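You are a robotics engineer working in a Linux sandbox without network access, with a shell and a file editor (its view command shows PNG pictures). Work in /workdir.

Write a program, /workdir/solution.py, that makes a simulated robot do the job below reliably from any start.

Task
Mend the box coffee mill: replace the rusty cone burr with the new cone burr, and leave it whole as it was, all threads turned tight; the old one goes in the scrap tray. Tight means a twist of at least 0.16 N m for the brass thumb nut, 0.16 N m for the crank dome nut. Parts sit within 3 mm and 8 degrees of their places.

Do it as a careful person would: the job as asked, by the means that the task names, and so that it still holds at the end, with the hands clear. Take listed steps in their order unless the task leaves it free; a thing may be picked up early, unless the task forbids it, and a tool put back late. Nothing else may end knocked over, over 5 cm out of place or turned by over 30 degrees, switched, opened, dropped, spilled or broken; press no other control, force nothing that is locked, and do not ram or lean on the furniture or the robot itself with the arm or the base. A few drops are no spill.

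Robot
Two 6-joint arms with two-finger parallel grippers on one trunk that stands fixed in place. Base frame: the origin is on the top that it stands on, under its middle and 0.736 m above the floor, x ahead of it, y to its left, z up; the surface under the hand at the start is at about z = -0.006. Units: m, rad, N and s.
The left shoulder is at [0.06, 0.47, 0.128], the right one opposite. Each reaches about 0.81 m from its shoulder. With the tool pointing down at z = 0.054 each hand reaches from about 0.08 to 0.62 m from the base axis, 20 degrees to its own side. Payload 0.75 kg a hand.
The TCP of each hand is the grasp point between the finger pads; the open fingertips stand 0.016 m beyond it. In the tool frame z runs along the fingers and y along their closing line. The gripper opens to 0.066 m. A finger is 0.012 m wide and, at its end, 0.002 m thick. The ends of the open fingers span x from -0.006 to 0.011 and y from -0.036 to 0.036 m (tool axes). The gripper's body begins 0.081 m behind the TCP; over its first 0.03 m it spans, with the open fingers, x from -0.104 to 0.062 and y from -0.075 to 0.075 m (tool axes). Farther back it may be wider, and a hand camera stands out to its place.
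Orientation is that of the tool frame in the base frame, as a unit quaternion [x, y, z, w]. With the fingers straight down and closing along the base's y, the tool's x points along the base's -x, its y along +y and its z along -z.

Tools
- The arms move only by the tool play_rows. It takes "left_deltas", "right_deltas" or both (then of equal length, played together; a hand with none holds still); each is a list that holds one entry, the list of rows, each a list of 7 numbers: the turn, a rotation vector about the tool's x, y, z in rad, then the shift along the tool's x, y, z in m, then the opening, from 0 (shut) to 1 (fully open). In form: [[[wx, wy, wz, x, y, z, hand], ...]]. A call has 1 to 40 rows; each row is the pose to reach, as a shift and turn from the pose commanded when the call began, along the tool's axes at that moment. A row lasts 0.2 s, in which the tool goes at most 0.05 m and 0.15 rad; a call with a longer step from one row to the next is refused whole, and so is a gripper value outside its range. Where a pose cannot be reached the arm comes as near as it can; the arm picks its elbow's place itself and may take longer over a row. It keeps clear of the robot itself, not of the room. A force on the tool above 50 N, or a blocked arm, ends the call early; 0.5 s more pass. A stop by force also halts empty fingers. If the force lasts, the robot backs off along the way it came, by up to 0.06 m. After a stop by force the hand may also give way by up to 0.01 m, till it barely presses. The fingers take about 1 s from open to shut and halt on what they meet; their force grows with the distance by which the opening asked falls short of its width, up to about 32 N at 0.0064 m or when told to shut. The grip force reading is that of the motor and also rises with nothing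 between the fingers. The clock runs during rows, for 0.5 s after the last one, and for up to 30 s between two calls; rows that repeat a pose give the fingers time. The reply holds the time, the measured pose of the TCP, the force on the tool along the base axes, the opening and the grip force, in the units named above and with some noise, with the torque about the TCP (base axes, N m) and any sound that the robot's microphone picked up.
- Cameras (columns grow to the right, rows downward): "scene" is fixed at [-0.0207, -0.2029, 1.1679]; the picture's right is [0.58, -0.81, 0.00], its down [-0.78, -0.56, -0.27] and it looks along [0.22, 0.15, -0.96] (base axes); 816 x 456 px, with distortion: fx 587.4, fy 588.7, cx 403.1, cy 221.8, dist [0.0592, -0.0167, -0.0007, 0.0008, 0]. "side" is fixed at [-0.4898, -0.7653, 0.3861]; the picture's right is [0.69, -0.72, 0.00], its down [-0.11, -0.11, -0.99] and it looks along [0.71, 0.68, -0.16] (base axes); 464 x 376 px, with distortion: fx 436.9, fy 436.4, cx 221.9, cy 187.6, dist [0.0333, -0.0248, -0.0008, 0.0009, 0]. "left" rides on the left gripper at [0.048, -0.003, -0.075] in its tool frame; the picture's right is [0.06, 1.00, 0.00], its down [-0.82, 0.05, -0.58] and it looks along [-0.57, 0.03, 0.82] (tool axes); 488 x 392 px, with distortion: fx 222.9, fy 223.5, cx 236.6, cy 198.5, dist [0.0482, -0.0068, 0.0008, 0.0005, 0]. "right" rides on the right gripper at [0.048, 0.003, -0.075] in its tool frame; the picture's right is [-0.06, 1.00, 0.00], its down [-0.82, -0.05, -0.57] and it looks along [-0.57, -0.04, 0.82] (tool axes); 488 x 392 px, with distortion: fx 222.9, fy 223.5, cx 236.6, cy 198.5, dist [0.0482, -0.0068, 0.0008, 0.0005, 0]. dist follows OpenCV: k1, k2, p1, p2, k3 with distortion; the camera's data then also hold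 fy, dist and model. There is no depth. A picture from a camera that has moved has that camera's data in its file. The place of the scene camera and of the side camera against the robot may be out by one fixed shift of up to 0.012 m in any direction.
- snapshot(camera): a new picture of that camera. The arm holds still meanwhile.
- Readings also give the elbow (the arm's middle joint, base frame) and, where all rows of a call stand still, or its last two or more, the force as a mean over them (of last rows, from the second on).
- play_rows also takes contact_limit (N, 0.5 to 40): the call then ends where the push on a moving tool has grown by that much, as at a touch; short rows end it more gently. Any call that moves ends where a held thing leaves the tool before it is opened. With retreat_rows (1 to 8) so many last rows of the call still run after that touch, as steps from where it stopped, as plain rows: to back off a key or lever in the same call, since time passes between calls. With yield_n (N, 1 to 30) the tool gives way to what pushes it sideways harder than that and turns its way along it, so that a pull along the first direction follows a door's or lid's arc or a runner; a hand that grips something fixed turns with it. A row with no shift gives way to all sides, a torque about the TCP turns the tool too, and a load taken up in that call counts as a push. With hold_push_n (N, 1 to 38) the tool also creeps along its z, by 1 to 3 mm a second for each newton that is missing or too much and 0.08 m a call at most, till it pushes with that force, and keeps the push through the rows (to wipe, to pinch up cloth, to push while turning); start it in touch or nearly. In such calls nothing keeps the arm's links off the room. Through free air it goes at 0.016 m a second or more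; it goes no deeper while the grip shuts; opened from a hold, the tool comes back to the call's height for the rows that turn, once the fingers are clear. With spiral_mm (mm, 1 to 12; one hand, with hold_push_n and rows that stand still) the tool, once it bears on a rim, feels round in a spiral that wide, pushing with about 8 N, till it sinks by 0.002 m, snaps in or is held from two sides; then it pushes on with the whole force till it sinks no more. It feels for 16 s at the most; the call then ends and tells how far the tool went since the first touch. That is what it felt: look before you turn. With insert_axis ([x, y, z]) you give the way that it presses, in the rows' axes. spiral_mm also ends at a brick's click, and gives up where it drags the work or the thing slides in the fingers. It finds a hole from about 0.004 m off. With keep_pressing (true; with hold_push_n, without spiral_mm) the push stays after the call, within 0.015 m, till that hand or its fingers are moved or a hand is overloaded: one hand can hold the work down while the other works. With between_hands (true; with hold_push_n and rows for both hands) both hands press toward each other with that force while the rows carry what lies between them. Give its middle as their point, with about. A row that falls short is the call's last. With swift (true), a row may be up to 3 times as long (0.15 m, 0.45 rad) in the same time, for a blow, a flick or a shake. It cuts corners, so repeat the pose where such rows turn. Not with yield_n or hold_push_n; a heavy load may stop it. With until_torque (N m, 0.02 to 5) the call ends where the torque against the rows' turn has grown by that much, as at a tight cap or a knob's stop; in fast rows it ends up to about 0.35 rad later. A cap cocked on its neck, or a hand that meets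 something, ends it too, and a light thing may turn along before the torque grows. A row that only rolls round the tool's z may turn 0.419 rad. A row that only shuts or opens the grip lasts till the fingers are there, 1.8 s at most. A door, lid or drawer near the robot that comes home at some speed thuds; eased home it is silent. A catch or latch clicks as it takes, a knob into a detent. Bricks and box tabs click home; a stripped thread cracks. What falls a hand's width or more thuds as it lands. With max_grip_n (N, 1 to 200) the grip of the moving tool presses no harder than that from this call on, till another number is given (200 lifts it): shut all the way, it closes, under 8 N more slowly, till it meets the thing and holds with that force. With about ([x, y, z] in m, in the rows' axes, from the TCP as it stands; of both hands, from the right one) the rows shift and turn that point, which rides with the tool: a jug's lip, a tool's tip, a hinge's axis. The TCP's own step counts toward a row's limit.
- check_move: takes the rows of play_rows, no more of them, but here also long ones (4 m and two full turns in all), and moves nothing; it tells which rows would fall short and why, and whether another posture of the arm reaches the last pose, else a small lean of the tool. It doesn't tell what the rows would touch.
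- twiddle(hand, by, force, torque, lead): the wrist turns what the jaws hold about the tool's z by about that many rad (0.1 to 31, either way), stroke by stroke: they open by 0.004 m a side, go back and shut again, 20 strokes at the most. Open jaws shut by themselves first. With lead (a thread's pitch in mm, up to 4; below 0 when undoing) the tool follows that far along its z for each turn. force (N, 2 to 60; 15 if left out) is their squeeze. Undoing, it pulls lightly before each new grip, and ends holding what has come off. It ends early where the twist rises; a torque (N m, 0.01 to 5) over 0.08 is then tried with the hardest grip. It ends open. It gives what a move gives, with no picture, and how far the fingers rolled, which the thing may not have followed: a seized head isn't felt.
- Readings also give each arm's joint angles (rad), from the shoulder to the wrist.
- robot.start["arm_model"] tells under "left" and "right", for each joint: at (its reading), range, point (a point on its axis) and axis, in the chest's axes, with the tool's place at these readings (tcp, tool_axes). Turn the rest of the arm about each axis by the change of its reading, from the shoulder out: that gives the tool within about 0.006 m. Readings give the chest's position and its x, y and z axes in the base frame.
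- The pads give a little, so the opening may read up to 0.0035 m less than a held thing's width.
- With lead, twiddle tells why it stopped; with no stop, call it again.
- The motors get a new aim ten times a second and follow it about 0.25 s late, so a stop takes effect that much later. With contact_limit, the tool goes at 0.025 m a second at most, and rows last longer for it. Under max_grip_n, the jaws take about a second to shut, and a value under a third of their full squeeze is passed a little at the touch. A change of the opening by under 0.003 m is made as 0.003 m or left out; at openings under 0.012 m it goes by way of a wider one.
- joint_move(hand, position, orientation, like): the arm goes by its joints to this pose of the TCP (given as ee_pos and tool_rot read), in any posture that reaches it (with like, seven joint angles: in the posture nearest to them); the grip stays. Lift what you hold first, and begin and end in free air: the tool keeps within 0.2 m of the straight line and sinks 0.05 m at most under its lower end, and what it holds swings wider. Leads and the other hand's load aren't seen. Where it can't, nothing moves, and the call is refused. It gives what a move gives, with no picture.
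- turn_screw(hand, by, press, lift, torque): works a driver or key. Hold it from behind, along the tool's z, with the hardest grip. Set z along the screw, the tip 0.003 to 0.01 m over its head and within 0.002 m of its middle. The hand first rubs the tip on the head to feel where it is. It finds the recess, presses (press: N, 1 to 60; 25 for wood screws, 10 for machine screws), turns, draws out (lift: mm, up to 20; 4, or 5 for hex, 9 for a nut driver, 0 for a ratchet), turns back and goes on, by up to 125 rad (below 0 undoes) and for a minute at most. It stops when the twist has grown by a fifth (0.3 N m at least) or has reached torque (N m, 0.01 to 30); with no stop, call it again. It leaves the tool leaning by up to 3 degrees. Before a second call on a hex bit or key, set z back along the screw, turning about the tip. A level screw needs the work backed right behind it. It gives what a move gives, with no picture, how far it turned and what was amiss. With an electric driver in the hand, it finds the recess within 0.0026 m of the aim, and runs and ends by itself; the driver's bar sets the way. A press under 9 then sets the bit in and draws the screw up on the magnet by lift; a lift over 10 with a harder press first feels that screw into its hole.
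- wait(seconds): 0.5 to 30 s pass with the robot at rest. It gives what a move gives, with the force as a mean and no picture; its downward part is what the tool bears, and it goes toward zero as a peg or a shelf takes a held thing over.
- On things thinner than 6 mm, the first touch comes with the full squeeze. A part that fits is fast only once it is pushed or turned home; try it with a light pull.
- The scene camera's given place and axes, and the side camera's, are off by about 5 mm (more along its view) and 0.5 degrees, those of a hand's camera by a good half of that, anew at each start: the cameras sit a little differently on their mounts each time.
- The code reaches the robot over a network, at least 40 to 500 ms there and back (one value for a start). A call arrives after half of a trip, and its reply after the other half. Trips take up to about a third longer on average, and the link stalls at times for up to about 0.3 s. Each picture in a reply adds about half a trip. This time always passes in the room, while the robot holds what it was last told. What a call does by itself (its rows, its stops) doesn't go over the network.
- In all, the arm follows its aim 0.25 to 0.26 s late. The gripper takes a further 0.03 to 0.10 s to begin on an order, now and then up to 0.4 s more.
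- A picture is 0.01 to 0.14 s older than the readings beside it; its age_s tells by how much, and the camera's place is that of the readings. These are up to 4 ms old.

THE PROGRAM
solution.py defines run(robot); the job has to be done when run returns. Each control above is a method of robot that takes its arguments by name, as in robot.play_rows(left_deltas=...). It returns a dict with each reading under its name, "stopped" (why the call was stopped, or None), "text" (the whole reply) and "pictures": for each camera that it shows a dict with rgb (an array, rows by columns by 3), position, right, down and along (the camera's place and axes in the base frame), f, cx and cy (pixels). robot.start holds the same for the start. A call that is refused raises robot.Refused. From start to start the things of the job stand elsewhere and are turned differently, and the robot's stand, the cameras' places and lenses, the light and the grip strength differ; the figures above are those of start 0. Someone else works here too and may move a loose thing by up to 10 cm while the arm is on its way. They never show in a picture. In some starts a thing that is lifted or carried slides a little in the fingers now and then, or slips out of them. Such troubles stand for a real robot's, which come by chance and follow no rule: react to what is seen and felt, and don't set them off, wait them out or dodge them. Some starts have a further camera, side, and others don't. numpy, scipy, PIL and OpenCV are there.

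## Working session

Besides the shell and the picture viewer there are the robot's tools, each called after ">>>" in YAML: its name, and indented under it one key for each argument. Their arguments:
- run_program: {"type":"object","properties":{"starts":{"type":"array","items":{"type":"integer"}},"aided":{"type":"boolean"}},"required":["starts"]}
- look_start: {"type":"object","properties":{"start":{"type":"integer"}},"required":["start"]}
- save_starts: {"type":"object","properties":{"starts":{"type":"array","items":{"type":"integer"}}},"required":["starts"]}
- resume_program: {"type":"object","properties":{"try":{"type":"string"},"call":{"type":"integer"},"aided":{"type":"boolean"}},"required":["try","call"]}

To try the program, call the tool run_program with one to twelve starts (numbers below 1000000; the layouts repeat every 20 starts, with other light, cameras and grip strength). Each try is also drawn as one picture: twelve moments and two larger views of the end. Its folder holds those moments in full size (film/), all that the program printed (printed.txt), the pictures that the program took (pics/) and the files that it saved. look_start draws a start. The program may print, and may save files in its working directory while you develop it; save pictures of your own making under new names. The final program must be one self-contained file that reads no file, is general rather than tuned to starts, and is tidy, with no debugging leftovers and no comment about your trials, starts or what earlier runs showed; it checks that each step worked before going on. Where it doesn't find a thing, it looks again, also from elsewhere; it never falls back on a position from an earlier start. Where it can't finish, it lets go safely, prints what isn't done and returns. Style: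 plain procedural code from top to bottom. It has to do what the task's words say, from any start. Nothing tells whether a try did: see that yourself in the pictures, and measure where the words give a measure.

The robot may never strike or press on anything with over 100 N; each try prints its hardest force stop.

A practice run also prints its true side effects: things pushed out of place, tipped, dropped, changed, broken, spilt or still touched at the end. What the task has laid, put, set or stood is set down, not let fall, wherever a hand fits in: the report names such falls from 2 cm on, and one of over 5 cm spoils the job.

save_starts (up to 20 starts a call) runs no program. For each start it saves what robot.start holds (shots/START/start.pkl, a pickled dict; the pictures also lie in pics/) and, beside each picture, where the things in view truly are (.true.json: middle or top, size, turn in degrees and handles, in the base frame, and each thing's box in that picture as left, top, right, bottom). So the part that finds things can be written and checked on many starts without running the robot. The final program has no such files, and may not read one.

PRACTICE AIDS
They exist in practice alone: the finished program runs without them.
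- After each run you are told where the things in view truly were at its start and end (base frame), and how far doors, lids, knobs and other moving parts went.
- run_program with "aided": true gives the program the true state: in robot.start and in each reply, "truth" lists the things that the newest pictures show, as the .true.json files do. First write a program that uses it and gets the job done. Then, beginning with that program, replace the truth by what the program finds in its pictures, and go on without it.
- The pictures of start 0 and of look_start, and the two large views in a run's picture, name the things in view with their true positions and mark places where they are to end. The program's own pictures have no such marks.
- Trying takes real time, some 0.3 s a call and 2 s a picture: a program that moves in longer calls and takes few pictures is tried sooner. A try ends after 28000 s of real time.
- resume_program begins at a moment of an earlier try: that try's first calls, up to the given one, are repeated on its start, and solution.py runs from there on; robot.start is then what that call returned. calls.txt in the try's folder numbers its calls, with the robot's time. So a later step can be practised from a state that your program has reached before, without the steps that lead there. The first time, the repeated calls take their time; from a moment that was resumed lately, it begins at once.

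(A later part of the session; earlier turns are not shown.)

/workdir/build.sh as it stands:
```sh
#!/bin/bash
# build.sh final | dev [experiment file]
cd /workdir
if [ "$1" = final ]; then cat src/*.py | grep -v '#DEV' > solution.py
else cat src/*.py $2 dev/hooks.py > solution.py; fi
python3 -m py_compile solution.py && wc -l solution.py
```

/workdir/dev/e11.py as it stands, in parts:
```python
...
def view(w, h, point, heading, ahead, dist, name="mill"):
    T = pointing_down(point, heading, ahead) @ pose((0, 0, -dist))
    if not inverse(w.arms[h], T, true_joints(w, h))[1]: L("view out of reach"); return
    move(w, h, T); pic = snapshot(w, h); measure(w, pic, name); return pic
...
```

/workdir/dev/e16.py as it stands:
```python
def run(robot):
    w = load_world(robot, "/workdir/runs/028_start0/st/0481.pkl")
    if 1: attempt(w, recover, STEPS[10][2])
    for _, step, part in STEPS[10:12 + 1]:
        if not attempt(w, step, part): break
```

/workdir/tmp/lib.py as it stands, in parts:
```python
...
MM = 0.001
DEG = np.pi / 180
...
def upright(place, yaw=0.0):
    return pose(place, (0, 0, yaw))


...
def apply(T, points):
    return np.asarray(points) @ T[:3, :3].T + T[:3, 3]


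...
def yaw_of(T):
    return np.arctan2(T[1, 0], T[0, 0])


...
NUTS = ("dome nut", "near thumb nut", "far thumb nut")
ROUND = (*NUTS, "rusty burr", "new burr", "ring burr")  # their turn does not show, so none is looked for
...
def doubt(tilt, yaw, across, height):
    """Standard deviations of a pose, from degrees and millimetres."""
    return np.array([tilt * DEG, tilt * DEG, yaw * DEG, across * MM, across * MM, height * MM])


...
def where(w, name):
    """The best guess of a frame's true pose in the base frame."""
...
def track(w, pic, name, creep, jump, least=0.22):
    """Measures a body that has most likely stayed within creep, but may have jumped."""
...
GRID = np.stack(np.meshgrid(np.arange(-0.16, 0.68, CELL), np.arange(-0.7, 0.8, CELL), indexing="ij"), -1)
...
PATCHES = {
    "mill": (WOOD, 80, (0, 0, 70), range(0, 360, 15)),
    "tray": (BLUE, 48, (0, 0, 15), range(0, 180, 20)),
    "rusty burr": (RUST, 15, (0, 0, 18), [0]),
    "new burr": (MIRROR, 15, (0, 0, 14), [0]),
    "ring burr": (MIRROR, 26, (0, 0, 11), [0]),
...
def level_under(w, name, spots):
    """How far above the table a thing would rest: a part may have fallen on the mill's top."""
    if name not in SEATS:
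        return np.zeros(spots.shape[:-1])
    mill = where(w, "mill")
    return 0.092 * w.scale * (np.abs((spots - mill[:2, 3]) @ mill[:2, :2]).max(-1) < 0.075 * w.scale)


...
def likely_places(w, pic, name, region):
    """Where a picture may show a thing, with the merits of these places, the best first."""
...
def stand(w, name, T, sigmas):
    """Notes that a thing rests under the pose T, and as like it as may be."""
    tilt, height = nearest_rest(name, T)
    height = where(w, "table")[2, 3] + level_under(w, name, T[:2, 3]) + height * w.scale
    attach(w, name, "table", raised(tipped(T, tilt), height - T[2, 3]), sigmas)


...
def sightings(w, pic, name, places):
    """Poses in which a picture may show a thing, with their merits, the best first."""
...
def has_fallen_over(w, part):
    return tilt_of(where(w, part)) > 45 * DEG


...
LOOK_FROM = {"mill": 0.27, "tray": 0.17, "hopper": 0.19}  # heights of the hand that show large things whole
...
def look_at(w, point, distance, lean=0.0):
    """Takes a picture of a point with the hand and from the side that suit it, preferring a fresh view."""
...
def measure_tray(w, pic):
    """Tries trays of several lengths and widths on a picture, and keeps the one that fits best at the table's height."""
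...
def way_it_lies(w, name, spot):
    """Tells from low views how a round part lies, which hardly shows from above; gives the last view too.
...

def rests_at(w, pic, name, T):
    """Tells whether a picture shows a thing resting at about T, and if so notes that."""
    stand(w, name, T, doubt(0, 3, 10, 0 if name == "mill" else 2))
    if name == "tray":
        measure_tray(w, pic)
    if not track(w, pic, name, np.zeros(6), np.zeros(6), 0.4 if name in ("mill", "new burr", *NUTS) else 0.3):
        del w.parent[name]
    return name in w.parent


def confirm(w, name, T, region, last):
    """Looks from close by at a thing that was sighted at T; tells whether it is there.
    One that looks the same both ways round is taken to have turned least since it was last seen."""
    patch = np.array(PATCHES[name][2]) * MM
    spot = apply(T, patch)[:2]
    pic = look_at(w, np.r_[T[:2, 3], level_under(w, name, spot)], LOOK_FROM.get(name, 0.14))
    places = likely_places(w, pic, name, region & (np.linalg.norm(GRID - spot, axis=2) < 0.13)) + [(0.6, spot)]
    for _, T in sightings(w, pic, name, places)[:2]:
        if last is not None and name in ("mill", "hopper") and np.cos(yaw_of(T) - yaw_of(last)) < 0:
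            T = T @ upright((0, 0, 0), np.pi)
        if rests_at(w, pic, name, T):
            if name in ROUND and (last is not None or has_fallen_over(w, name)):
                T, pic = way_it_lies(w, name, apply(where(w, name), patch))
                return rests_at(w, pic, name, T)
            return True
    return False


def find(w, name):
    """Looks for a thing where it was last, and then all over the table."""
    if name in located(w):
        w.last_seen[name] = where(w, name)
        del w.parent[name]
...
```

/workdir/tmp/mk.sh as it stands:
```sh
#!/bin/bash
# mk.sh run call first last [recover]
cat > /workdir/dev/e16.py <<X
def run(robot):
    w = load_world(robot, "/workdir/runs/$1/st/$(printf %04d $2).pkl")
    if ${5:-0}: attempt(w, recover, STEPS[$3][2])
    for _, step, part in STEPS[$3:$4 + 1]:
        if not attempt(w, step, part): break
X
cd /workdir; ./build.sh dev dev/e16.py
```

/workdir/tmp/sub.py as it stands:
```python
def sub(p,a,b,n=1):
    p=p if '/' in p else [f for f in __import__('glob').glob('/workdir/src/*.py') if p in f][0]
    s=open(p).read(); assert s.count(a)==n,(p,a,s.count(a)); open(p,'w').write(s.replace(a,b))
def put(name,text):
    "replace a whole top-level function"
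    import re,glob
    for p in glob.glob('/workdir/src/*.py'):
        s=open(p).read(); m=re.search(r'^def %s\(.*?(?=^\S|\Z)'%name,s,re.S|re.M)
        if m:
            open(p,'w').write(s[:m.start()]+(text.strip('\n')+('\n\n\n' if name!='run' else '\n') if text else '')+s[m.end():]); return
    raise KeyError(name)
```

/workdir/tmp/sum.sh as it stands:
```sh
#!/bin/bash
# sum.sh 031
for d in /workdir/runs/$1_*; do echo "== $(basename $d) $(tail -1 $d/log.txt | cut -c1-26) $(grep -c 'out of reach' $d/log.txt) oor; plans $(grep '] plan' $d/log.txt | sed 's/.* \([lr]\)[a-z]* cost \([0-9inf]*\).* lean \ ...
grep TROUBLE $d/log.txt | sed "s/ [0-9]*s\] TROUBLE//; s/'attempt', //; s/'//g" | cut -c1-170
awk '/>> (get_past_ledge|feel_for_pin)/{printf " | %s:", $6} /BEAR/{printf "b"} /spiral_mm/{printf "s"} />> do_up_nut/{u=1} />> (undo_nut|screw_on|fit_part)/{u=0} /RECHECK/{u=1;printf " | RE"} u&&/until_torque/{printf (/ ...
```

```bash
cd /workdir && cat > tmp/ed.py <<'X'
from sub import *
put('rests_at','''
def shows(w, pic, name, least):
    """Tells whether a picture shows a thing where it is thought to be; if not, its place is unknown again."""
    if not track(w, pic, name, np.zeros(6), np.zeros(6), least):
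        del w.parent[name]
    return name in w.parent


def rests_at(w, pic, name, T):
    """Tells whether a picture shows a thing resting at about T, and if so notes that."""
    stand(w, name, T, doubt(0, 3, 10, 0 if name == "mill" else 2))
    if name == "tray":
        measure_tray(w, pic)
    return shows(w, pic, name, 0.4 if name in ("mill", *NUTS) else 0.35 if name == "new burr" else 0.3)
''')
put('confirm','''
def confirm(w, name, T, region, last):
    """Looks from close by at a thing that was sighted at T; tells whether it is there.
    One that looks the same both ways round is taken to have turned least since it was last seen.
    The new burr has no colour of its own, so it has to show in one more view."""
    patch = np.array(PATCHES[name][2]) * MM
    spot = apply(T, patch)[:2]
    pic = look_at(w, np.r_[T[:2, 3], level_under(w, name, spot)], LOOK_FROM.get(name, 0.14))
    places = likely_places(w, pic, name, region & (np.linalg.norm(GRID - spot, axis=2) < 0.13)) + [(0.4, spot)]
    for _, T in sightings(w, pic, name, places)[:2]:
        if last is not None and name in ("mill", "hopper") and np.cos(yaw_of(T) - yaw_of(last)) < 0:
            T = T @ upright((0, 0, 0), np.pi)
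        if rests_at(w, pic, name, T):
            break
    else:
        return False
    if name in ROUND and (last is not None or has_fallen_over(w, name)):
        T, pic = way_it_lies(w, name, apply(where(w, name), patch))
        if not rests_at(w, pic, name, T):
            return False
    return name != "new burr" or shows(w, look_at(w, where(w, name)[:3, 3], 0.12, 30 * DEG), name, 0.3)
''')
X
cd tmp && python3 ed.py; cd ..; awk 'length>120{print FILENAME": "FNR": "$0}' src/*.py | grep -v '#DEV'; tmp/mk.sh 046_start80 608 12 12 1
```

```text
src/80_work.py: 72:     """Tries trays of several lengths and widths on a picture, and keeps the one that fits best at the table's height."""
1993 solution.py
```

>>> resume_program:
  try: "046_start80"
  call: 608

```text
start 80: the program ran to its end; ended at 1498 s after 120 calls; force stops 0; side effects: none; picture: runs/049_start80/film.png
truly, at the start (base frame, m): new cone burr middle [0.144, -0.113, 0.011], turned 177.0 degrees; ring burr middle [0.165, 0.066, 0.107], turned -86.0 degrees; bean hopper middle [0.165, 0.066, 0.127], turned -41.0 degrees; mill crank middle [0.117, 0.063, 0.19], turned -176.0 degrees; brass thumb nut middle [0.105, 0.118, 0.132], turned 177.0 degrees; brass thumb nut middle [0.225, 0.014, 0.132], turned 116.0 degrees; crank dome nut middle [0.165, 0.066, 0.192], turned -86.0 degrees; rusty cone burr middle [0.165, 0.066, 0.112], turned -86.0 degrees; scrap top [0.229, 0.372, -0.002], turned -74.0 degrees; coffee mill leaflet middle [0.426, -0.227, 0.127], turned -87.0 degrees; scrap tray middle [0.229, 0.372, 0.008], turned -74.0 degrees; burr card middle [0.174, -0.214, -0.004], turned -86.0 degrees; box coffee mill middle [0.165, 0.066, 0.094], turned -86.0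 degrees
truly, at the end (base frame, m): new cone burr middle [0.173, 0.064, 0.112], turned -92.0 degrees; ring burr middle [0.174, 0.064, 0.107], turned -91.0 degrees; bean hopper middle [0.173, 0.064, 0.126], turned -47.0 degrees; mill crank middle [0.364, 0.446, 0.015], turned 120.0 degrees; brass thumb nut middle [0.119, 0.122, 0.13], turned 62.0 degrees; brass thumb nut middle [0.228, 0.007, 0.131], turned 46.0 degrees; crank dome nut middle [0.374, 0.227, 0.004], turned 64.0 degrees; box coffee mill middle [0.173, 0.064, 0.094], turned -92.0 degrees; box mill drawer middle [0.158, 0.065, 0.025], slid to 0.0 (shut 0.0, open 0.079); burr card middle [0.174, -0.214, -0.004], turned -86.0 degrees; coffee mill leaflet middle [0.424, -0.229, 0.127], turned -87.0 degrees; water flask middle [-0.084, 0.189, 0.033], turned -95.0 degrees; scrap tray middle [0.229, 0.372, 0.008], turned -74.0 degrees
truly, parts that move: box mill drawer slides from 0 (shut) to 79 (open) mm: 0 at the start, 0 to 0 on the way, 0 at the end
```

```bash
cd /workdir && tmp/sum.sh 049; grep -n '>>\|plan\|TROUBLE' runs/049_start80/log.txt | cut -c1-140 | head -40; grep -A12 '>> do_up_nut' runs/049_start80/log.txt | cut -c1-230
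```

```text
== 049_start80 [120 1498s] real 367.09540 0 oor; plans l21/35 l11 
 | far:s..........! 0 [13 16 12 15 18 24 24 25] 0 [14 28 30 31]
1:[0 1213s] >> recover far thumb nut
2:[0 1213s] >> clear_hands
5:[3 1224s] >> find_again mill
8:[5 1230s] >> find_again far thumb nut
19:[12 1250s] >> find far thumb nut
20:[12 1250s] >> confirm far thumb nut
29:[19 1275s] >> screw_on far thumb nut
31:[21 1282s] >> put_aside far thumb nut
32:[22 1282s] plan far thumb nut table left cost 21.3 other 48.8 heading -105 lean 35 (array([ 0.8,  0.7,  1.4,  0.7,  0.8, -1.4]), np.float
42:[31 1299s] >> take_hold left far thumb nut
46:[34 1301s] >> set_down left far thumb nut table
53:[40 1312s] >> let_go left far thumb nut table
57:[43 1314s] plan far thumb nut mill left cost 11.2 other 30.4 heading 60 lean 0 (array([0.9, 0.5, 1.6, 0. , 1.1, 1.9]), np.float64(0.0))
67:[52 1331s] >> take_hold left far thumb nut
73:[56 1340s] >> feel_for_pin left far thumb nut -1.8325957145940455
81:[61 1350s] >> do_up_nut left far thumb nut
128:[95 1468s] >> wring_nut left far thumb nut 1
146:[110 1486s] >> wring_nut left far thumb nut 1
[61 1350s] >> do_up_nut left far thumb nut
[62 1351s]   . play_rows l 2 [ 0.   0.  45.8  0.   0.   0. ] {'hold_push_n': 3, 'insert_axis': [0.017832272612188768, 0.0017715103834562078, 0.9998394230097379]} p [229.1   6.3 150.8] F [1.8, -6.4, 4.0] Tz 0.0 w 0.0253 q6 -0.291 
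[63 1353s]   . play_rows l 2 [0. 0. 0. 0. 0. 0.]  p [229.6   5.8 150.6] F [2.4, -6.7, 2.4] Tz 0.03 w 0.0343 q6 -0.298 
[64 1353s] see l mill OK  0.83 chi 0.7  [169.7  64.9  -3.7] yaw 2.0 lean [0. 0.] s 1.058 
[64 1353s] see l far thumb nut OK  0.53 chi 0.2  rel -44.5d [-0.   0.   7.2] tilt 0.0  
[65 1356s]   . play_rows l 12 [ -0.5   1.  -91.9  -0.9  -0.3   6.6]  p [229.9   7.3 147. ] F [-4.3, 9.9, -1.9] Tz -0.02 w 0.0343 q6 1.297 
[66 1357s]   . play_rows l 1 [ 0.3  0.2 -0.3  0.6 -2.3  4. ]  p [229.5   5.1 143.8] F [-1.8, 5.2, 0.4] Tz 0.0 w 0.0343 q6 1.306 
[67 1358s]   . play_rows l 1 [ 0.5 -0.3  0.1 -0.7  1.  -6.4]  p [229.3   4.3 143.7] F [0.6, -0.6, -1.1] Tz 0.04 w 0.0343 q6 1.306 
[68 1368s]   . play_rows l 30 [0. 0. 0. 0. 0. 0.] {'until_torque': 0.08} p [230.6   5.2 144.5] F [-2.6, 5.9, -4.0] Tz -0.01 w 0.0344 q6 1.297 
[69 1368s] see l mill OK  0.57 chi 1.2  [170.1  64.4  -3.7] yaw 1.4 lean [0. 0.] s 1.058 
[69 1368s] see l far thumb nut OK  0.50 chi 2.2  rel -44.5d [-0.  0.  7.] tilt 0.0  
[70 1369s]   . play_rows l 1 [ 0.2  0.2  0.6  0.7 -0.5  1.6]  p [229.7   5.2 144.5] F [-1.2, 2.8, -0.4] Tz 0.01 w 0.0344 q6 1.292 
[71 1379s]   . play_rows l 30 [0. 0. 0. 0. 0. 0.] {'until_torque': 0.08} p [229.8   4.1 143.6] F [-0.7, -1.2, -0.5] Tz 0.03 w 0.0342 q6 1.292 
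```

```bash
cd /workdir && cat > tmp/ed.py <<'X'
from sub import *
sub('80_','''"""Tries trays of several lengths and widths on a picture, and keeps the one that fits best at the table's height."""''','''"""Tries trays of several lengths and widths on a picture, and keeps the best fit at the table's height."""''')
X
cd tmp && python3 ed.py; cd ..; ./build.sh dev; rm -rf tmp/src_050; cp -r src tmp/src_050; df -h /workdir | tail -1; du -sh runs
```

```text
1988 solution.py
/dev/vda        252G   14G   68G  18% /
11G	runs
```

>>> run_program:
  starts: [112,113,114,115,116,117,118,119,100,102,103,110]

```text
start 112: the program ran to its end; ended at 782 s after 284 calls; force stops 2, the hardest at 64 N; side effects: none; picture: runs/050_start112/film.png
truly, at the start (base frame, m): new cone burr middle [0.074, -0.067, 0.015], turned 143.0 degrees; ring burr middle [0.191, 0.015, 0.11], turned -88.0 degrees; bean hopper middle [0.191, 0.015, 0.129], turned -43.0 degrees; mill crank middle [0.143, 0.014, 0.192], turned -178.0 degrees; brass thumb nut middle [0.134, 0.069, 0.133], turned -88.0 degrees; brass thumb nut middle [0.247, -0.038, 0.133], turned -88.0 degrees; crank dome nut middle [0.191, 0.015, 0.194], turned -88.0 degrees; rusty cone burr middle [0.191, 0.015, 0.115], turned -88.0 degrees; scrap top [0.218, 0.223, 0.003], turned -73.0 degrees; scrap tray middle [0.218, 0.223, 0.013], turned -73.0 degrees; box coffee mill middle [0.191, 0.015, 0.097], turned -88.0 degrees; coffee mill leaflet middle [0.444, -0.235, 0.138], turned -95.0 degrees; box mill drawer middle [0.176, 0.015, 0.029], slid to 0.0 (shut 0.0, open 0.078); burr card middle [0.188, -0.265, 0.001], turned -88.0 degrees
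truly, at the end (base frame, m): new cone burr middle [0.074, -0.067, 0.015], turned 143.0 degrees; ring burr middle [0.19, 0.015, 0.11], turned -88.0 degrees; bean hopper middle [0.19, 0.015, 0.129], turned -43.0 degrees; mill crank middle [0.348, 0.455, 0.019], turned 150.0 degrees; brass thumb nut middle [0.204, 0.121, 0.011], turned 37.0 degrees; brass thumb nut middle [0.247, -0.038, 0.133], turned -88.0 degrees; crank dome nut middle [0.39, 0.303, 0.009], turned -44.0 degrees; rusty cone burr middle [0.19, 0.015, 0.115], turned -88.0 degrees; scrap top [0.215, 0.202, 0.003], turned -72.0 degrees; coffee mill leaflet middle [0.444, -0.235, 0.138], turned -95.0 degrees; burr card middle [0.188, -0.265, 0.001], turned -88.0 degrees; scrap tray middle [0.215, 0.202, 0.013], turned -72.0 degrees
truly, parts that move: box mill drawer slides from 0 (shut) to 78 (open) mm: 0 at the start, 0 to 0 on the way, 0 at the end
Trouble: the near thumb nut has slipped out of the fingers
Trouble: the left hand does not get to its place
Trouble: the left arm cannot get there
Trouble: the left arm cannot get there
Trouble: stopped in row 4 (left hand): the force on the tool passed its limit at 64 N (the readings are from after the stop); the commanded pose is now the measured one
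Trouble: stopped in row 3 (left hand): the force on the tool passed its limit at 55 N (the readings are from after the stop); the commanded pose is now the measured one
Not done: take off the near thumb nut; take off the far thumb nut; take off the hopper; take off the ring burr; put the rusty burr in the scrap tray; fit the new burr; fit the ring burr; fit the hopper; fit the near thumb nut; fit the far thumb nut; fit the crank; fit the dome nut; take the hands away

start 113: the program ran to its end; ended at 1715 s after 808 calls; force stops 0; side effects: none; picture: runs/050_start113/film.png
truly, at the start (base frame, m): new cone burr middle [0.367, -0.07, 0.013], turned 180.0 degrees; ring burr middle [0.216, -0.014, 0.103], turned -94.0 degrees; bean hopper middle [0.216, -0.014, 0.121], turned -49.0 degrees; mill crank middle [0.171, -0.011, 0.18], turned 176.0 degrees; brass thumb nut middle [0.167, 0.041, 0.127], turned 35.0 degrees; brass thumb nut middle [0.264, -0.07, 0.127], turned -23.0 degrees; crank dome nut middle [0.216, -0.014, 0.182], turned -94.0 degrees; rusty cone burr middle [0.216, -0.014, 0.107], turned -94.0 degrees; scrap top [0.269, 0.27, 0.002], turned -56.0 degrees; box coffee mill middle [0.216, -0.014, 0.091], turned -94.0 degrees; box mill drawer middle [0.201, -0.013, 0.026], slid to 0.0 (shut 0.0, open 0.074); scrap tray middle [0.269, 0.27, 0.012], turned -56.0 degrees; burr card middle [0.186, -0.293, 0.0], turned -94.0 degrees; coffee mill leaflet middle [0.493, -0.326, 0.131], turned -97.0 degrees; water flask middle [-0.014, 0.142, 0.04], turned -102.0 degrees
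truly, at the end (base frame, m): new cone burr middle [0.232, -0.014, 0.107], turned 84.0 degrees; ring burr middle [0.232, -0.016, 0.103], turned -95.0 degrees; bean hopper middle [0.232, -0.014, 0.121], turned -51.0 degrees; mill crank middle [0.188, -0.01, 0.18], turned 175.0 degrees; brass thumb nut middle [0.185, 0.043, 0.124], turned 176.0 degrees; brass thumb nut middle [0.279, -0.071, 0.125], turned -15.0 degrees; crank dome nut middle [0.232, -0.014, 0.182], turned 35.0 degrees; rusty cone burr middle [0.271, 0.267, 0.017], turned -115.0 degrees; scrap top [0.269, 0.27, 0.002], turned -56.0 degrees; burr card middle [0.186, -0.293, 0.0], turned -94.0 degrees; scrap tray middle [0.269, 0.27, 0.012], turned -56.0 degrees; coffee mill leaflet middle [0.493, -0.326, 0.131], turned -97.0 degrees
truly, parts that move: box mill drawer slides from 0 (shut) to 74 (open) mm: 0 at the start, 0 to 0 on the way, 0 at the end
The mill is mended.

start 114: the program ran to its end; ended at 2032 s after 799 calls; force stops 0; side effects: none; picture: runs/050_start114/film.png
truly, at the start (base frame, m): new cone burr middle [0.165, -0.194, 0.011], turned -77.0 degrees; ring burr middle [0.207, -0.017, 0.1], turned -98.0 degrees; bean hopper middle [0.207, -0.017, 0.118], turned -53.0 degrees; mill crank middle [0.163, -0.011, 0.176], turned 172.0 degrees; brass thumb nut middle [0.164, 0.041, 0.122], turned -98.0 degrees; brass thumb nut middle [0.251, -0.076, 0.122], turned -98.0 degrees; crank dome nut middle [0.207, -0.017, 0.178], turned -98.0 degrees; rusty cone burr middle [0.207, -0.017, 0.105], turned -98.0 degrees; scrap top [0.18, 0.264, 0.0], turned -69.0 degrees; box coffee mill middle [0.207, -0.017, 0.088], turned -98.0 degrees; box mill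 drawer middle [0.193, -0.015, 0.024], slid to 0.0 (shut 0.0, open 0.073); scrap tray middle [0.18, 0.264, 0.01], turned -69.0 degrees; coffee mill leaflet middle [0.446, -0.281, 0.125], turned -101.0 degrees; burr card middle [0.157, -0.293, -0.002], turned -98.0 degrees; water flask middle [-0.01, 0.156, 0.041], turned -107.0 degrees
truly, at the end (base frame, m): new cone burr middle [0.219, -0.018, 0.105], turned -94.0 degrees; ring burr middle [0.218, -0.018, 0.1], turned -94.0 degrees; bean hopper middle [0.218, -0.018, 0.118], turned -49.0 degrees; mill crank middle [0.175, -0.015, 0.176], turned 176.0 degrees; brass thumb nut middle [0.17, 0.037, 0.121], turned -40.0 degrees; brass thumb nut middle [0.266, -0.073, 0.122], turned 75.0 degrees; crank dome nut middle [0.218, -0.018, 0.178], turned 151.0 degrees; rusty cone burr middle [0.185, 0.263, 0.015], turned 6.0 degrees; scrap top [0.18, 0.264, 0.0], turned -69.0 degrees; coffee mill leaflet middle [0.446, -0.281, 0.125], turned -101.0 degrees; burr card middle [0.157, -0.293, -0.002], turned -98.0 degrees; scrap tray middle [0.18, 0.264, 0.01], turned -69.0 degrees
truly, parts that move: box mill drawer slides from 0 (shut) to 73 (open) mm: 0 at the start, 0 to 0 on the way, 0 at the end
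Trouble: the crank is not where it was expected
The mill is mended.

start 115: the program ran to its end; ended at 1602 s after 756 calls; force stops 0; side effects: none; picture: runs/050_start115/film.png
truly, at the start (base frame, m): new cone burr middle [0.247, -0.24, 0.013], turned 159.0 degrees; ring burr middle [0.177, -0.012, 0.1], turned -97.0 degrees; bean hopper middle [0.177, -0.012, 0.117], turned -52.0 degrees; mill crank middle [0.134, -0.007, 0.174], turned 173.0 degrees; brass thumb nut middle [0.133, 0.044, 0.122], turned 71.0 degrees; brass thumb nut middle [0.221, -0.068, 0.12], turned -97.0 degrees; crank dome nut middle [0.177, -0.012, 0.175], turned -97.0 degrees; rusty cone burr middle [0.177, -0.012, 0.104], turned -97.0 degrees; scrap top [0.125, 0.262, 0.003], turned -60.0 degrees; box coffee mill middle [0.177, -0.012, 0.088], turned -97.0 degrees; box mill drawer middle [0.163, -0.01, 0.026], slid to 0.0 (shut 0.0, open 0.071); scrap tray middle [0.125, 0.262, 0.013], turned -60.0 degrees; coffee mill leaflet middle [0.405, -0.352, 0.126], turned -106.0 degrees; burr card middle [0.134, -0.289, 0.0], turned -97.0 degrees; water flask middle [-0.045, 0.155, 0.043], turned -105.0 degrees
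truly, at the end (base frame, m): new cone burr middle [0.186, -0.016, 0.104], turned -17.0 degrees; ring burr middle [0.186, -0.018, 0.1], turned -106.0 degrees; bean hopper middle [0.185, -0.016, 0.117], turned -62.0 degrees; mill crank middle [0.144, -0.004, 0.174], turned 164.0 degrees; brass thumb nut middle [0.152, 0.047, 0.12], turned -99.0 degrees; brass thumb nut middle [0.219, -0.078, 0.12], turned 11.0 degrees; crank dome nut middle [0.185, -0.016, 0.175], turned -118.0 degrees; rusty cone burr middle [0.129, 0.257, 0.017], turned -134.0 degrees; scrap top [0.125, 0.262, 0.003], turned -60.0 degrees; coffee mill leaflet middle [0.405, -0.352, 0.126], turned -106.0 degrees; burr card middle [0.134, -0.289, 0.0], turned -97.0 degrees; scrap tray middle [0.125, 0.262, 0.013], turned -60.0 degrees
truly, parts that move: box mill drawer slides from 0 (shut) to 71 (open) mm: 0 at the start, 0 to 0 on the way, 0 at the end
The mill is mended.

start 116: the program ran to its end; ended at 1969 s after 915 calls; force stops 0; side effects: none; picture: runs/050_start116/film.png
truly, at the start (base frame, m): new cone burr middle [0.11, -0.057, 0.012], turned 31.0 degrees; ring burr middle [0.299, 0.015, 0.101], turned -88.0 degrees; bean hopper middle [0.299, 0.015, 0.119], turned -43.0 degrees; mill crank middle [0.255, 0.013, 0.177], turned -178.0 degrees; brass thumb nut middle [0.246, 0.065, 0.123], turned 78.0 degrees; brass thumb nut middle [0.352, -0.036, 0.122], turned -88.0 degrees; crank dome nut middle [0.299, 0.015, 0.179], turned -88.0 degrees; rusty cone burr middle [0.299, 0.015, 0.105], turned -88.0 degrees; scrap top [0.241, 0.336, 0.001], turned -81.0 degrees; box coffee mill middle [0.299, 0.015, 0.089], turned -88.0 degrees; box mill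 drawer middle [0.285, 0.014, 0.025], slid to 0.0 (shut 0.0, open 0.073); scrap tray middle [0.241, 0.336, 0.012], turned -81.0 degrees; water flask middle [0.056, 0.148, 0.036], turned -97.0 degrees; burr card middle [0.297, -0.266, -0.001], turned -88.0 degrees
truly, at the end (base frame, m): new cone burr middle [0.283, -0.003, 0.105], turned -9.0 degrees; ring burr middle [0.283, -0.002, 0.101], turned -100.0 degrees; bean hopper middle [0.283, -0.003, 0.119], turned -55.0 degrees; mill crank middle [0.24, 0.004, 0.177], turned 171.0 degrees; brass thumb nut middle [0.241, 0.056, 0.122], turned -21.0 degrees; brass thumb nut middle [0.326, -0.063, 0.123], turned -84.0 degrees; crank dome nut middle [0.283, -0.004, 0.179], turned -4.0 degrees; rusty cone burr middle [0.243, 0.337, 0.016], turned -141.0 degrees; scrap top [0.241, 0.336, 0.001], turned -81.0 degrees; scrap tray middle [0.241, 0.336, 0.012], turned -81.0 degrees; burr card middle [0.297, -0.266, -0.001], turned -88.0 degrees
truly, parts that move: box mill drawer slides from 0 (shut) to 73 (open) mm: 0 at the start, 0 to 0 on the way, 0 at the end
Trouble: the right hand does not get to its place
Trouble: the near thumb nut is not where it was expected
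The mill is mended.

start 117: the program ran to its end; ended at 1988 s after 1004 calls; force stops 0; side effects: none; picture: runs/050_start117/film.png
truly, at the start (base frame, m): new cone burr middle [0.292, -0.073, 0.012], turned -90.0 degrees; ring burr middle [0.235, 0.042, 0.1], turned -76.0 degrees; bean hopper middle [0.235, 0.042, 0.118], turned -31.0 degrees; mill crank middle [0.192, 0.031, 0.176], turned -166.0 degrees; brass thumb nut middle [0.173, 0.079, 0.122], turned -76.0 degrees; brass thumb nut middle [0.298, 0.005, 0.122], turned -76.0 degrees; crank dome nut middle [0.235, 0.042, 0.178], turned -76.0 degrees; rusty cone burr middle [0.235, 0.042, 0.105], turned -76.0 degrees; scrap top [0.104, 0.192, 0.001], turned -71.0 degrees; box coffee mill middle [0.235, 0.042, 0.088], turned -76.0 degrees; scrap tray middle [0.104, 0.192, 0.012], turned -71.0 degrees; box mill drawer middle [0.221, 0.039, 0.025], slid to 0.0 (shut 0.0, open 0.073); burr card middle [0.296, -0.231, -0.001], turned -76.0 degrees
truly, at the end (base frame, m): new cone burr middle [0.242, 0.036, 0.105], turned -174.0 degrees; ring burr middle [0.242, 0.037, 0.1], turned -83.0 degrees; bean hopper middle [0.242, 0.036, 0.118], turned -39.0 degrees; mill crank middle [0.198, 0.032, 0.176], turned -174.0 degrees; brass thumb nut middle [0.186, 0.082, 0.121], turned -121.0 degrees; brass thumb nut middle [0.298, -0.009, 0.122], turned -7.0 degrees; crank dome nut middle [0.242, 0.037, 0.178], turned 65.0 degrees; rusty cone burr middle [0.102, 0.204, 0.016], turned -130.0 degrees; scrap top [0.102, 0.208, 0.001], turned -71.0 degrees; burr card middle [0.296, -0.231, -0.001], turned -76.0 degrees; scrap tray middle [0.102, 0.208, 0.012], turned -71.0 degrees
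truly, parts that move: box mill drawer slides from 0 (shut) to 73 (open) mm: 0 at the start, 0 to 0 on the way, 0 at the end
Trouble: the hopper is not where it was expected
Trouble: the crank is not where it was expected
Trouble: the crank has not stayed on the mill
Trouble: the right hand does not get to its place
The mill is mended.

start 118: the program ran to its end; ended at 1936 s after 811 calls; force stops 0; side effects: none; picture: runs/050_start118/film.png
truly, at the start (base frame, m): new cone burr middle [0.11, -0.164, 0.016], turned 112.0 degrees; ring burr middle [0.24, -0.027, 0.113], turned -95.0 degrees; bean hopper middle [0.24, -0.027, 0.132], turned -50.0 degrees; mill crank middle [0.192, -0.023, 0.195], turned 175.0 degrees; brass thumb nut middle [0.189, 0.033, 0.137], turned 54.0 degrees; brass thumb nut middle [0.291, -0.088, 0.138], turned -135.0 degrees; crank dome nut middle [0.24, -0.027, 0.197], turned -95.0 degrees; rusty cone burr middle [0.24, -0.027, 0.117], turned -95.0 degrees; scrap top [0.354, 0.207, 0.004], turned -99.0 degrees; box coffee mill middle [0.24, -0.027, 0.099], turned -95.0 degrees; box mill drawer middle [0.224, -0.026, 0.03], slid to 0.0 (shut 0.0, open 0.079); scrap tray middle [0.354, 0.207, 0.015], turned -99.0 degrees; burr card middle [0.205, -0.305, 0.002], turned -95.0 degrees; coffee mill leaflet middle [0.484, -0.316, 0.128], turned -107.0 degrees; water flask middle [0.013, 0.133, 0.041], turned -103.0 degrees
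truly, at the end (base frame, m): new cone burr middle [0.231, -0.02, 0.117], turned 173.0 degrees; ring burr middle [0.23, -0.02, 0.113], turned -98.0 degrees; bean hopper middle [0.231, -0.021, 0.132], turned -53.0 degrees; mill crank middle [0.184, -0.015, 0.195], turned 172.0 degrees; brass thumb nut middle [0.183, 0.042, 0.135], turned -98.0 degrees; brass thumb nut middle [0.279, -0.083, 0.136], turned -118.0 degrees; crank dome nut middle [0.231, -0.021, 0.197], turned -67.0 degrees; rusty cone burr middle [0.355, 0.206, 0.02], turned -25.0 degrees; scrap top [0.354, 0.207, 0.004], turned -99.0 degrees; burr card middle [0.205, -0.305, 0.002], turned -95.0 degrees; coffee mill leaflet middle [0.484, -0.316, 0.128], turned -107.0 degrees; scrap tray middle [0.354, 0.207, 0.015], turned -99.0 degrees
truly, parts that move: box mill drawer slides from 0 (shut) to 79 (open) mm: 0 at the start, 0 to 0 on the way, 0 at the end
Trouble: the hopper is not where it was expected
The mill is mended.

start 119: the program ran to its end; ended at 1969 s after 980 calls; force stops 0; side effects: none; picture: runs/050_start119/film.png
truly, at the start (base frame, m): new cone burr middle [0.457, -0.348, 0.013], turned 59.0 degrees; ring burr middle [0.334, 0.007, 0.108], turned -82.0 degrees; bean hopper middle [0.334, 0.007, 0.127], turned -37.0 degrees; mill crank middle [0.287, 0.001, 0.19], turned -172.0 degrees; brass thumb nut middle [0.272, 0.054, 0.133], turned 83.0 degrees; brass thumb nut middle [0.396, -0.04, 0.133], turned 169.0 degrees; crank dome nut middle [0.334, 0.007, 0.192], turned -82.0 degrees; rusty cone burr middle [0.334, 0.007, 0.113], turned -82.0 degrees; scrap top [0.235, 0.285, 0.001], turned -108.0 degrees; box coffee mill middle [0.334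, 0.007, 0.095], turned -82.0 degrees; box mill drawer middle [0.319, 0.005, 0.027], slid to 0.0 (shut 0.0, open 0.078); water flask middle [0.077, 0.113, 0.04], turned -91.0 degrees; scrap tray middle [0.235, 0.285, 0.012], turned -108.0 degrees; burr card middle [0.362, -0.272, -0.001], turned -82.0 degrees; coffee mill leaflet middle [0.615, -0.193, 0.131], turned -88.0 degrees
truly, at the end (base frame, m): new cone burr middle [0.346, 0.009, 0.113], turned -157.0 degrees; ring burr middle [0.347, 0.008, 0.108], turned -4.0 degrees; bean hopper middle [0.347, 0.008, 0.127], turned -23.0 degrees; mill crank middle [0.303, -0.009, 0.19], turned -158.0 degrees; brass thumb nut middle [0.274, 0.039, 0.131], turned 173.0 degrees; brass thumb nut middle [0.418, -0.021, 0.131], turned 46.0 degrees; crank dome nut middle [0.346, 0.009, 0.192], turned -157.0 degrees; rusty cone burr middle [0.236, 0.283, 0.017], turned -34.0 degrees; scrap top [0.235, 0.285, 0.001], turned -108.0 degrees; scrap tray middle [0.235, 0.285, 0.012], turned -108.0 degrees; burr card middle [0.362, -0.272, -0.001], turned -82.0 degrees
truly, parts that move: box mill drawer slides from 0 (shut) to 78 (open) mm: 0 at the start, 0 to 0 on the way, 0 at the end
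Trouble: the far thumb nut sticks on the mill
Trouble: the ring burr is not where it was expected
The mill is mended.

start 100: the program ran to its end; ended at 1800 s after 911 calls; force stops 0; side effects: none; picture: runs/050_start100/film.png
truly, at the start (base frame, m): new cone burr middle [0.144, -0.113, 0.011], turned 177.0 degrees; ring burr middle [0.165, 0.066, 0.107], turned -86.0 degrees; bean hopper middle [0.165, 0.066, 0.127], turned -41.0 degrees; mill crank middle [0.117, 0.063, 0.19], turned -176.0 degrees; brass thumb nut middle [0.105, 0.118, 0.132], turned 177.0 degrees; brass thumb nut middle [0.225, 0.014, 0.132], turned 116.0 degrees; crank dome nut middle [0.165, 0.066, 0.192], turned -86.0 degrees; rusty cone burr middle [0.165, 0.066, 0.112], turned -86.0 degrees; scrap top [0.229, 0.372, -0.002], turned -74.0 degrees; scrap tray middle [0.229, 0.372, 0.008], turned -74.0 degrees; coffee mill leaflet middle [0.426, -0.227, 0.127], turned -87.0 degrees; box coffee mill middle [0.165, 0.066, 0.094], turned -86.0 degrees; burr card middle [0.174, -0.214, -0.004], turned -86.0 degrees; box mill drawer middle [0.15, 0.065, 0.025], slid to 0.0 (shut 0.0, open 0.079)
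truly, at the end (base frame, m): new cone burr middle [0.139, 0.081, 0.112], turned 179.0 degrees; ring burr middle [0.137, 0.082, 0.107], turned -89.0 degrees; bean hopper middle [0.138, 0.081, 0.126], turned -45.0 degrees; mill crank middle [0.091, 0.082, 0.19], turned 180.0 degrees; brass thumb nut middle [0.083, 0.138, 0.13], turned 134.0 degrees; brass thumb nut middle [0.195, 0.025, 0.131], turned -11.0 degrees; crank dome nut middle [0.139, 0.082, 0.192], turned -163.0 degrees; rusty cone burr middle [0.227, 0.371, 0.015], turned -15.0 degrees; scrap top [0.229, 0.372, -0.002], turned -74.0 degrees; scrap tray middle [0.229, 0.372, 0.008], turned -74.0 degrees; coffee mill leaflet middle [0.426, -0.227, 0.127], turned -87.0 degrees; burr card middle [0.174, -0.214, -0.004], turned -86.0 degrees
truly, parts that move: box mill drawer slides from 0 (shut) to 79 (open) mm: 0 at the start, 0 to 0 on the way, 0 at the end
Trouble: the hopper sticks on the mill
The mill is mended.

start 102: the program ran to its end; ended at 791 s after 405 calls; force stops 0; side effects: none; picture: runs/050_start102/film.png
truly, at the start (base frame, m): new cone burr middle [0.304, -0.19, 0.006], turned 173.0 degrees; ring burr middle [0.21, -0.039, 0.094], turned -91.0 degrees; bean hopper middle [0.21, -0.039, 0.112], turned -46.0 degrees; mill crank middle [0.166, -0.039, 0.17], turned 179.0 degrees; brass thumb nut middle [0.16, 0.013, 0.118], turned -58.0 degrees; brass thumb nut middle [0.261, -0.091, 0.117], turned -76.0 degrees; crank dome nut middle [0.21, -0.039, 0.172], turned -91.0 degrees; rusty cone burr middle [0.21, -0.039, 0.099], turned -91.0 degrees; scrap top [0.239, 0.245, -0.005], turned -112.0 degrees; box coffee mill middle [0.21, -0.039,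 0.082], turned -91.0 degrees; box mill drawer middle [0.196, -0.039, 0.019], slid to 0.0 (shut 0.0, open 0.073); coffee mill leaflet middle [0.473, -0.223, 0.133], turned -87.0 degrees; scrap tray middle [0.239, 0.245, 0.006], turned -112.0 degrees; burr card middle [0.196, -0.319, -0.007], turned -91.0 degrees; water flask middle [-0.028, 0.105, 0.03], turned -99.0 degrees
truly, at the end (base frame, m): new cone burr middle [0.304, -0.19, 0.006], turned 173.0 degrees; ring burr middle [0.217, -0.073, 0.094], turned -98.0 degrees; bean hopper middle [0.217, -0.072, 0.112], turned -53.0 degrees; mill crank middle [0.335, 0.388, 0.01], turned 150.0 degrees; brass thumb nut middle [0.419, 0.22, -0.002], turned 5.0 degrees; brass thumb nut middle [0.26, -0.131, 0.121], turned -51.0 degrees; crank dome nut middle [0.065, -0.172, 0.0], turned -153.0 degrees; rusty cone burr middle [0.217, -0.073, 0.099], turned -98.0 degrees; scrap top [0.239, 0.245, -0.005], turned -112.0 degrees; burr card middle [0.196, -0.319, -0.007], turned -91.0 degrees; scrap tray middle [0.239, 0.245, 0.006], turned -112.0 degrees; coffee mill leaflet middle [0.473, -0.223, 0.133], turned -87.0 degrees
truly, parts that move: box mill drawer slides from 0 (shut) to 73 (open) mm: 0 at the start, 0 to 0 on the way, 0 at the end
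Trouble: the far thumb nut does not come clear of the mill
Trouble: the far thumb nut does not come clear of the mill
Trouble: the far thumb nut does not come clear of the mill
Trouble: the far thumb nut does not come clear of the mill
Trouble: the far thumb nut does not come clear of the mill
Trouble: the far thumb nut does not come clear of the mill
Not done: take off the far thumb nut; take off the hopper; take off the ring burr; put the rusty burr in the scrap tray; fit the new burr; fit the ring burr; fit the hopper; fit the near thumb nut; fit the far thumb nut; fit the crank; fit the dome nut; take the hands away

start 103: the program ran to its end; ended at 1967 s after 824 calls; force stops 0; side effects: none; picture: runs/050_start103/film.png
truly, at the start (base frame, m): new cone burr middle [0.165, -0.258, 0.014], turned -74.0 degrees; ring burr middle [0.17, 0.059, 0.103], turned -99.0 degrees; bean hopper middle [0.17, 0.059, 0.121], turned -54.0 degrees; mill crank middle [0.125, 0.066, 0.182], turned 171.0 degrees; brass thumb nut middle [0.125, 0.12, 0.125], turned 8.0 degrees; brass thumb nut middle [0.215, -0.002, 0.126], turned 1.0 degrees; crank dome nut middle [0.17, 0.059, 0.184], turned -99.0 degrees; rusty cone burr middle [0.17, 0.059, 0.107], turned -99.0 degrees; scrap top [0.21, 0.238, -0.002], turned -94.0 degrees; scrap tray middle [0.21, 0.238, 0.009], turned -94.0 degrees; box coffee mill middle [0.17, 0.059, 0.09], turned -99.0 degrees; box mill drawer middle [0.156, 0.061, 0.023], slid to 0.0 (shut 0.0, open 0.076); coffee mill leaflet middle [0.416, -0.158, 0.126], turned -97.0 degrees; water flask middle [-0.046, 0.233, 0.039], turned -107.0 degrees; burr card middle [0.133, -0.225, -0.004], turned -108.0 degrees
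truly, at the end (base frame, m): new cone burr middle [0.178, 0.057, 0.107], turned -96.0 degrees; ring burr middle [0.177, 0.057, 0.103], turned -65.0 degrees; bean hopper middle [0.178, 0.057, 0.121], turned -51.0 degrees; mill crank middle [0.133, 0.062, 0.182], turned 174.0 degrees; brass thumb nut middle [0.13, 0.116, 0.124], turned -167.0 degrees; brass thumb nut middle [0.226, -0.001, 0.125], turned -137.0 degrees; crank dome nut middle [0.178, 0.057, 0.184], turned 53.0 degrees; rusty cone burr middle [0.21, 0.236, 0.014], turned -19.0 degrees; scrap top [0.21, 0.238, -0.002], turned -94.0 degrees; scrap tray middle [0.21, 0.238, 0.009], turned -94.0 degrees; burr card middle [0.133, -0.225, -0.004], turned -108.0 degrees; coffee mill leaflet middle [0.416, -0.158, 0.126], turned -97.0 degrees
truly, parts that move: box mill drawer slides from 0 (shut) to 76 (open) mm: 0 at the start, 0 to 0 on the way, 0 at the end
Trouble: the ring burr is not where it was expected
The mill is mended.

start 110: the program ran to its end; ended at 1858 s after 810 calls; force stops 0; side effects: none; picture: runs/050_start110/film.png
truly, at the start (base frame, m): new cone burr middle [0.298, -0.03, 0.011], turned -125.0 degrees; ring burr middle [0.158, -0.002, 0.103], turned -77.0 degrees; bean hopper middle [0.158, -0.002, 0.121], turned -32.0 degrees; mill crank middle [0.113, -0.012, 0.181], turned -167.0 degrees; brass thumb nut middle [0.094, 0.038, 0.125], turned -77.0 degrees; brass thumb nut middle [0.221, -0.041, 0.125], turned -106.0 degrees; crank dome nut middle [0.158, -0.002, 0.183], turned -77.0 degrees; rusty cone burr middle [0.158, -0.002, 0.107], turned -77.0 degrees; scrap top [0.091, 0.218, -0.001], turned -79.0 degrees; box coffee mill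 middle [0.158, -0.002, 0.09], turned -77.0 degrees; box mill drawer middle [0.143, -0.005, 0.024], slid to 0.0 (shut 0.0, open 0.075); coffee mill leaflet middle [0.425, -0.276, 0.127], turned -88.0 degrees; scrap tray middle [0.091, 0.218, 0.01], turned -79.0 degrees; burr card middle [0.211, -0.277, -0.003], turned -77.0 degrees
truly, at the end (base frame, m): new cone burr middle [0.162, 0.0, 0.107], turned -175.0 degrees; ring burr middle [0.162, 0.0, 0.102], turned -84.0 degrees; bean hopper middle [0.162, -0.001, 0.121], turned -40.0 degrees; mill crank middle [0.117, -0.005, 0.181], turned -174.0 degrees; brass thumb nut middle [0.104, 0.047, 0.124], turned -108.0 degrees; brass thumb nut middle [0.22, -0.048, 0.125], turned -164.0 degrees; crank dome nut middle [0.162, -0.001, 0.183], turned -31.0 degrees; rusty cone burr middle [0.088, 0.216, 0.015], turned -18.0 degrees; scrap top [0.091, 0.218, -0.001], turned -79.0 degrees; coffee mill leaflet middle [0.425, -0.276, 0.127], turned -88.0 degrees; burr card middle [0.211, -0.277, -0.003], turned -77.0 degrees; scrap tray middle [0.091, 0.218, 0.01], turned -79.0 degrees
truly, parts that move: box mill drawer slides from 0 (shut) to 75 (open) mm: 0 at the start, 0 to 0 on the way, 0 at the end
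The mill is mended.
```

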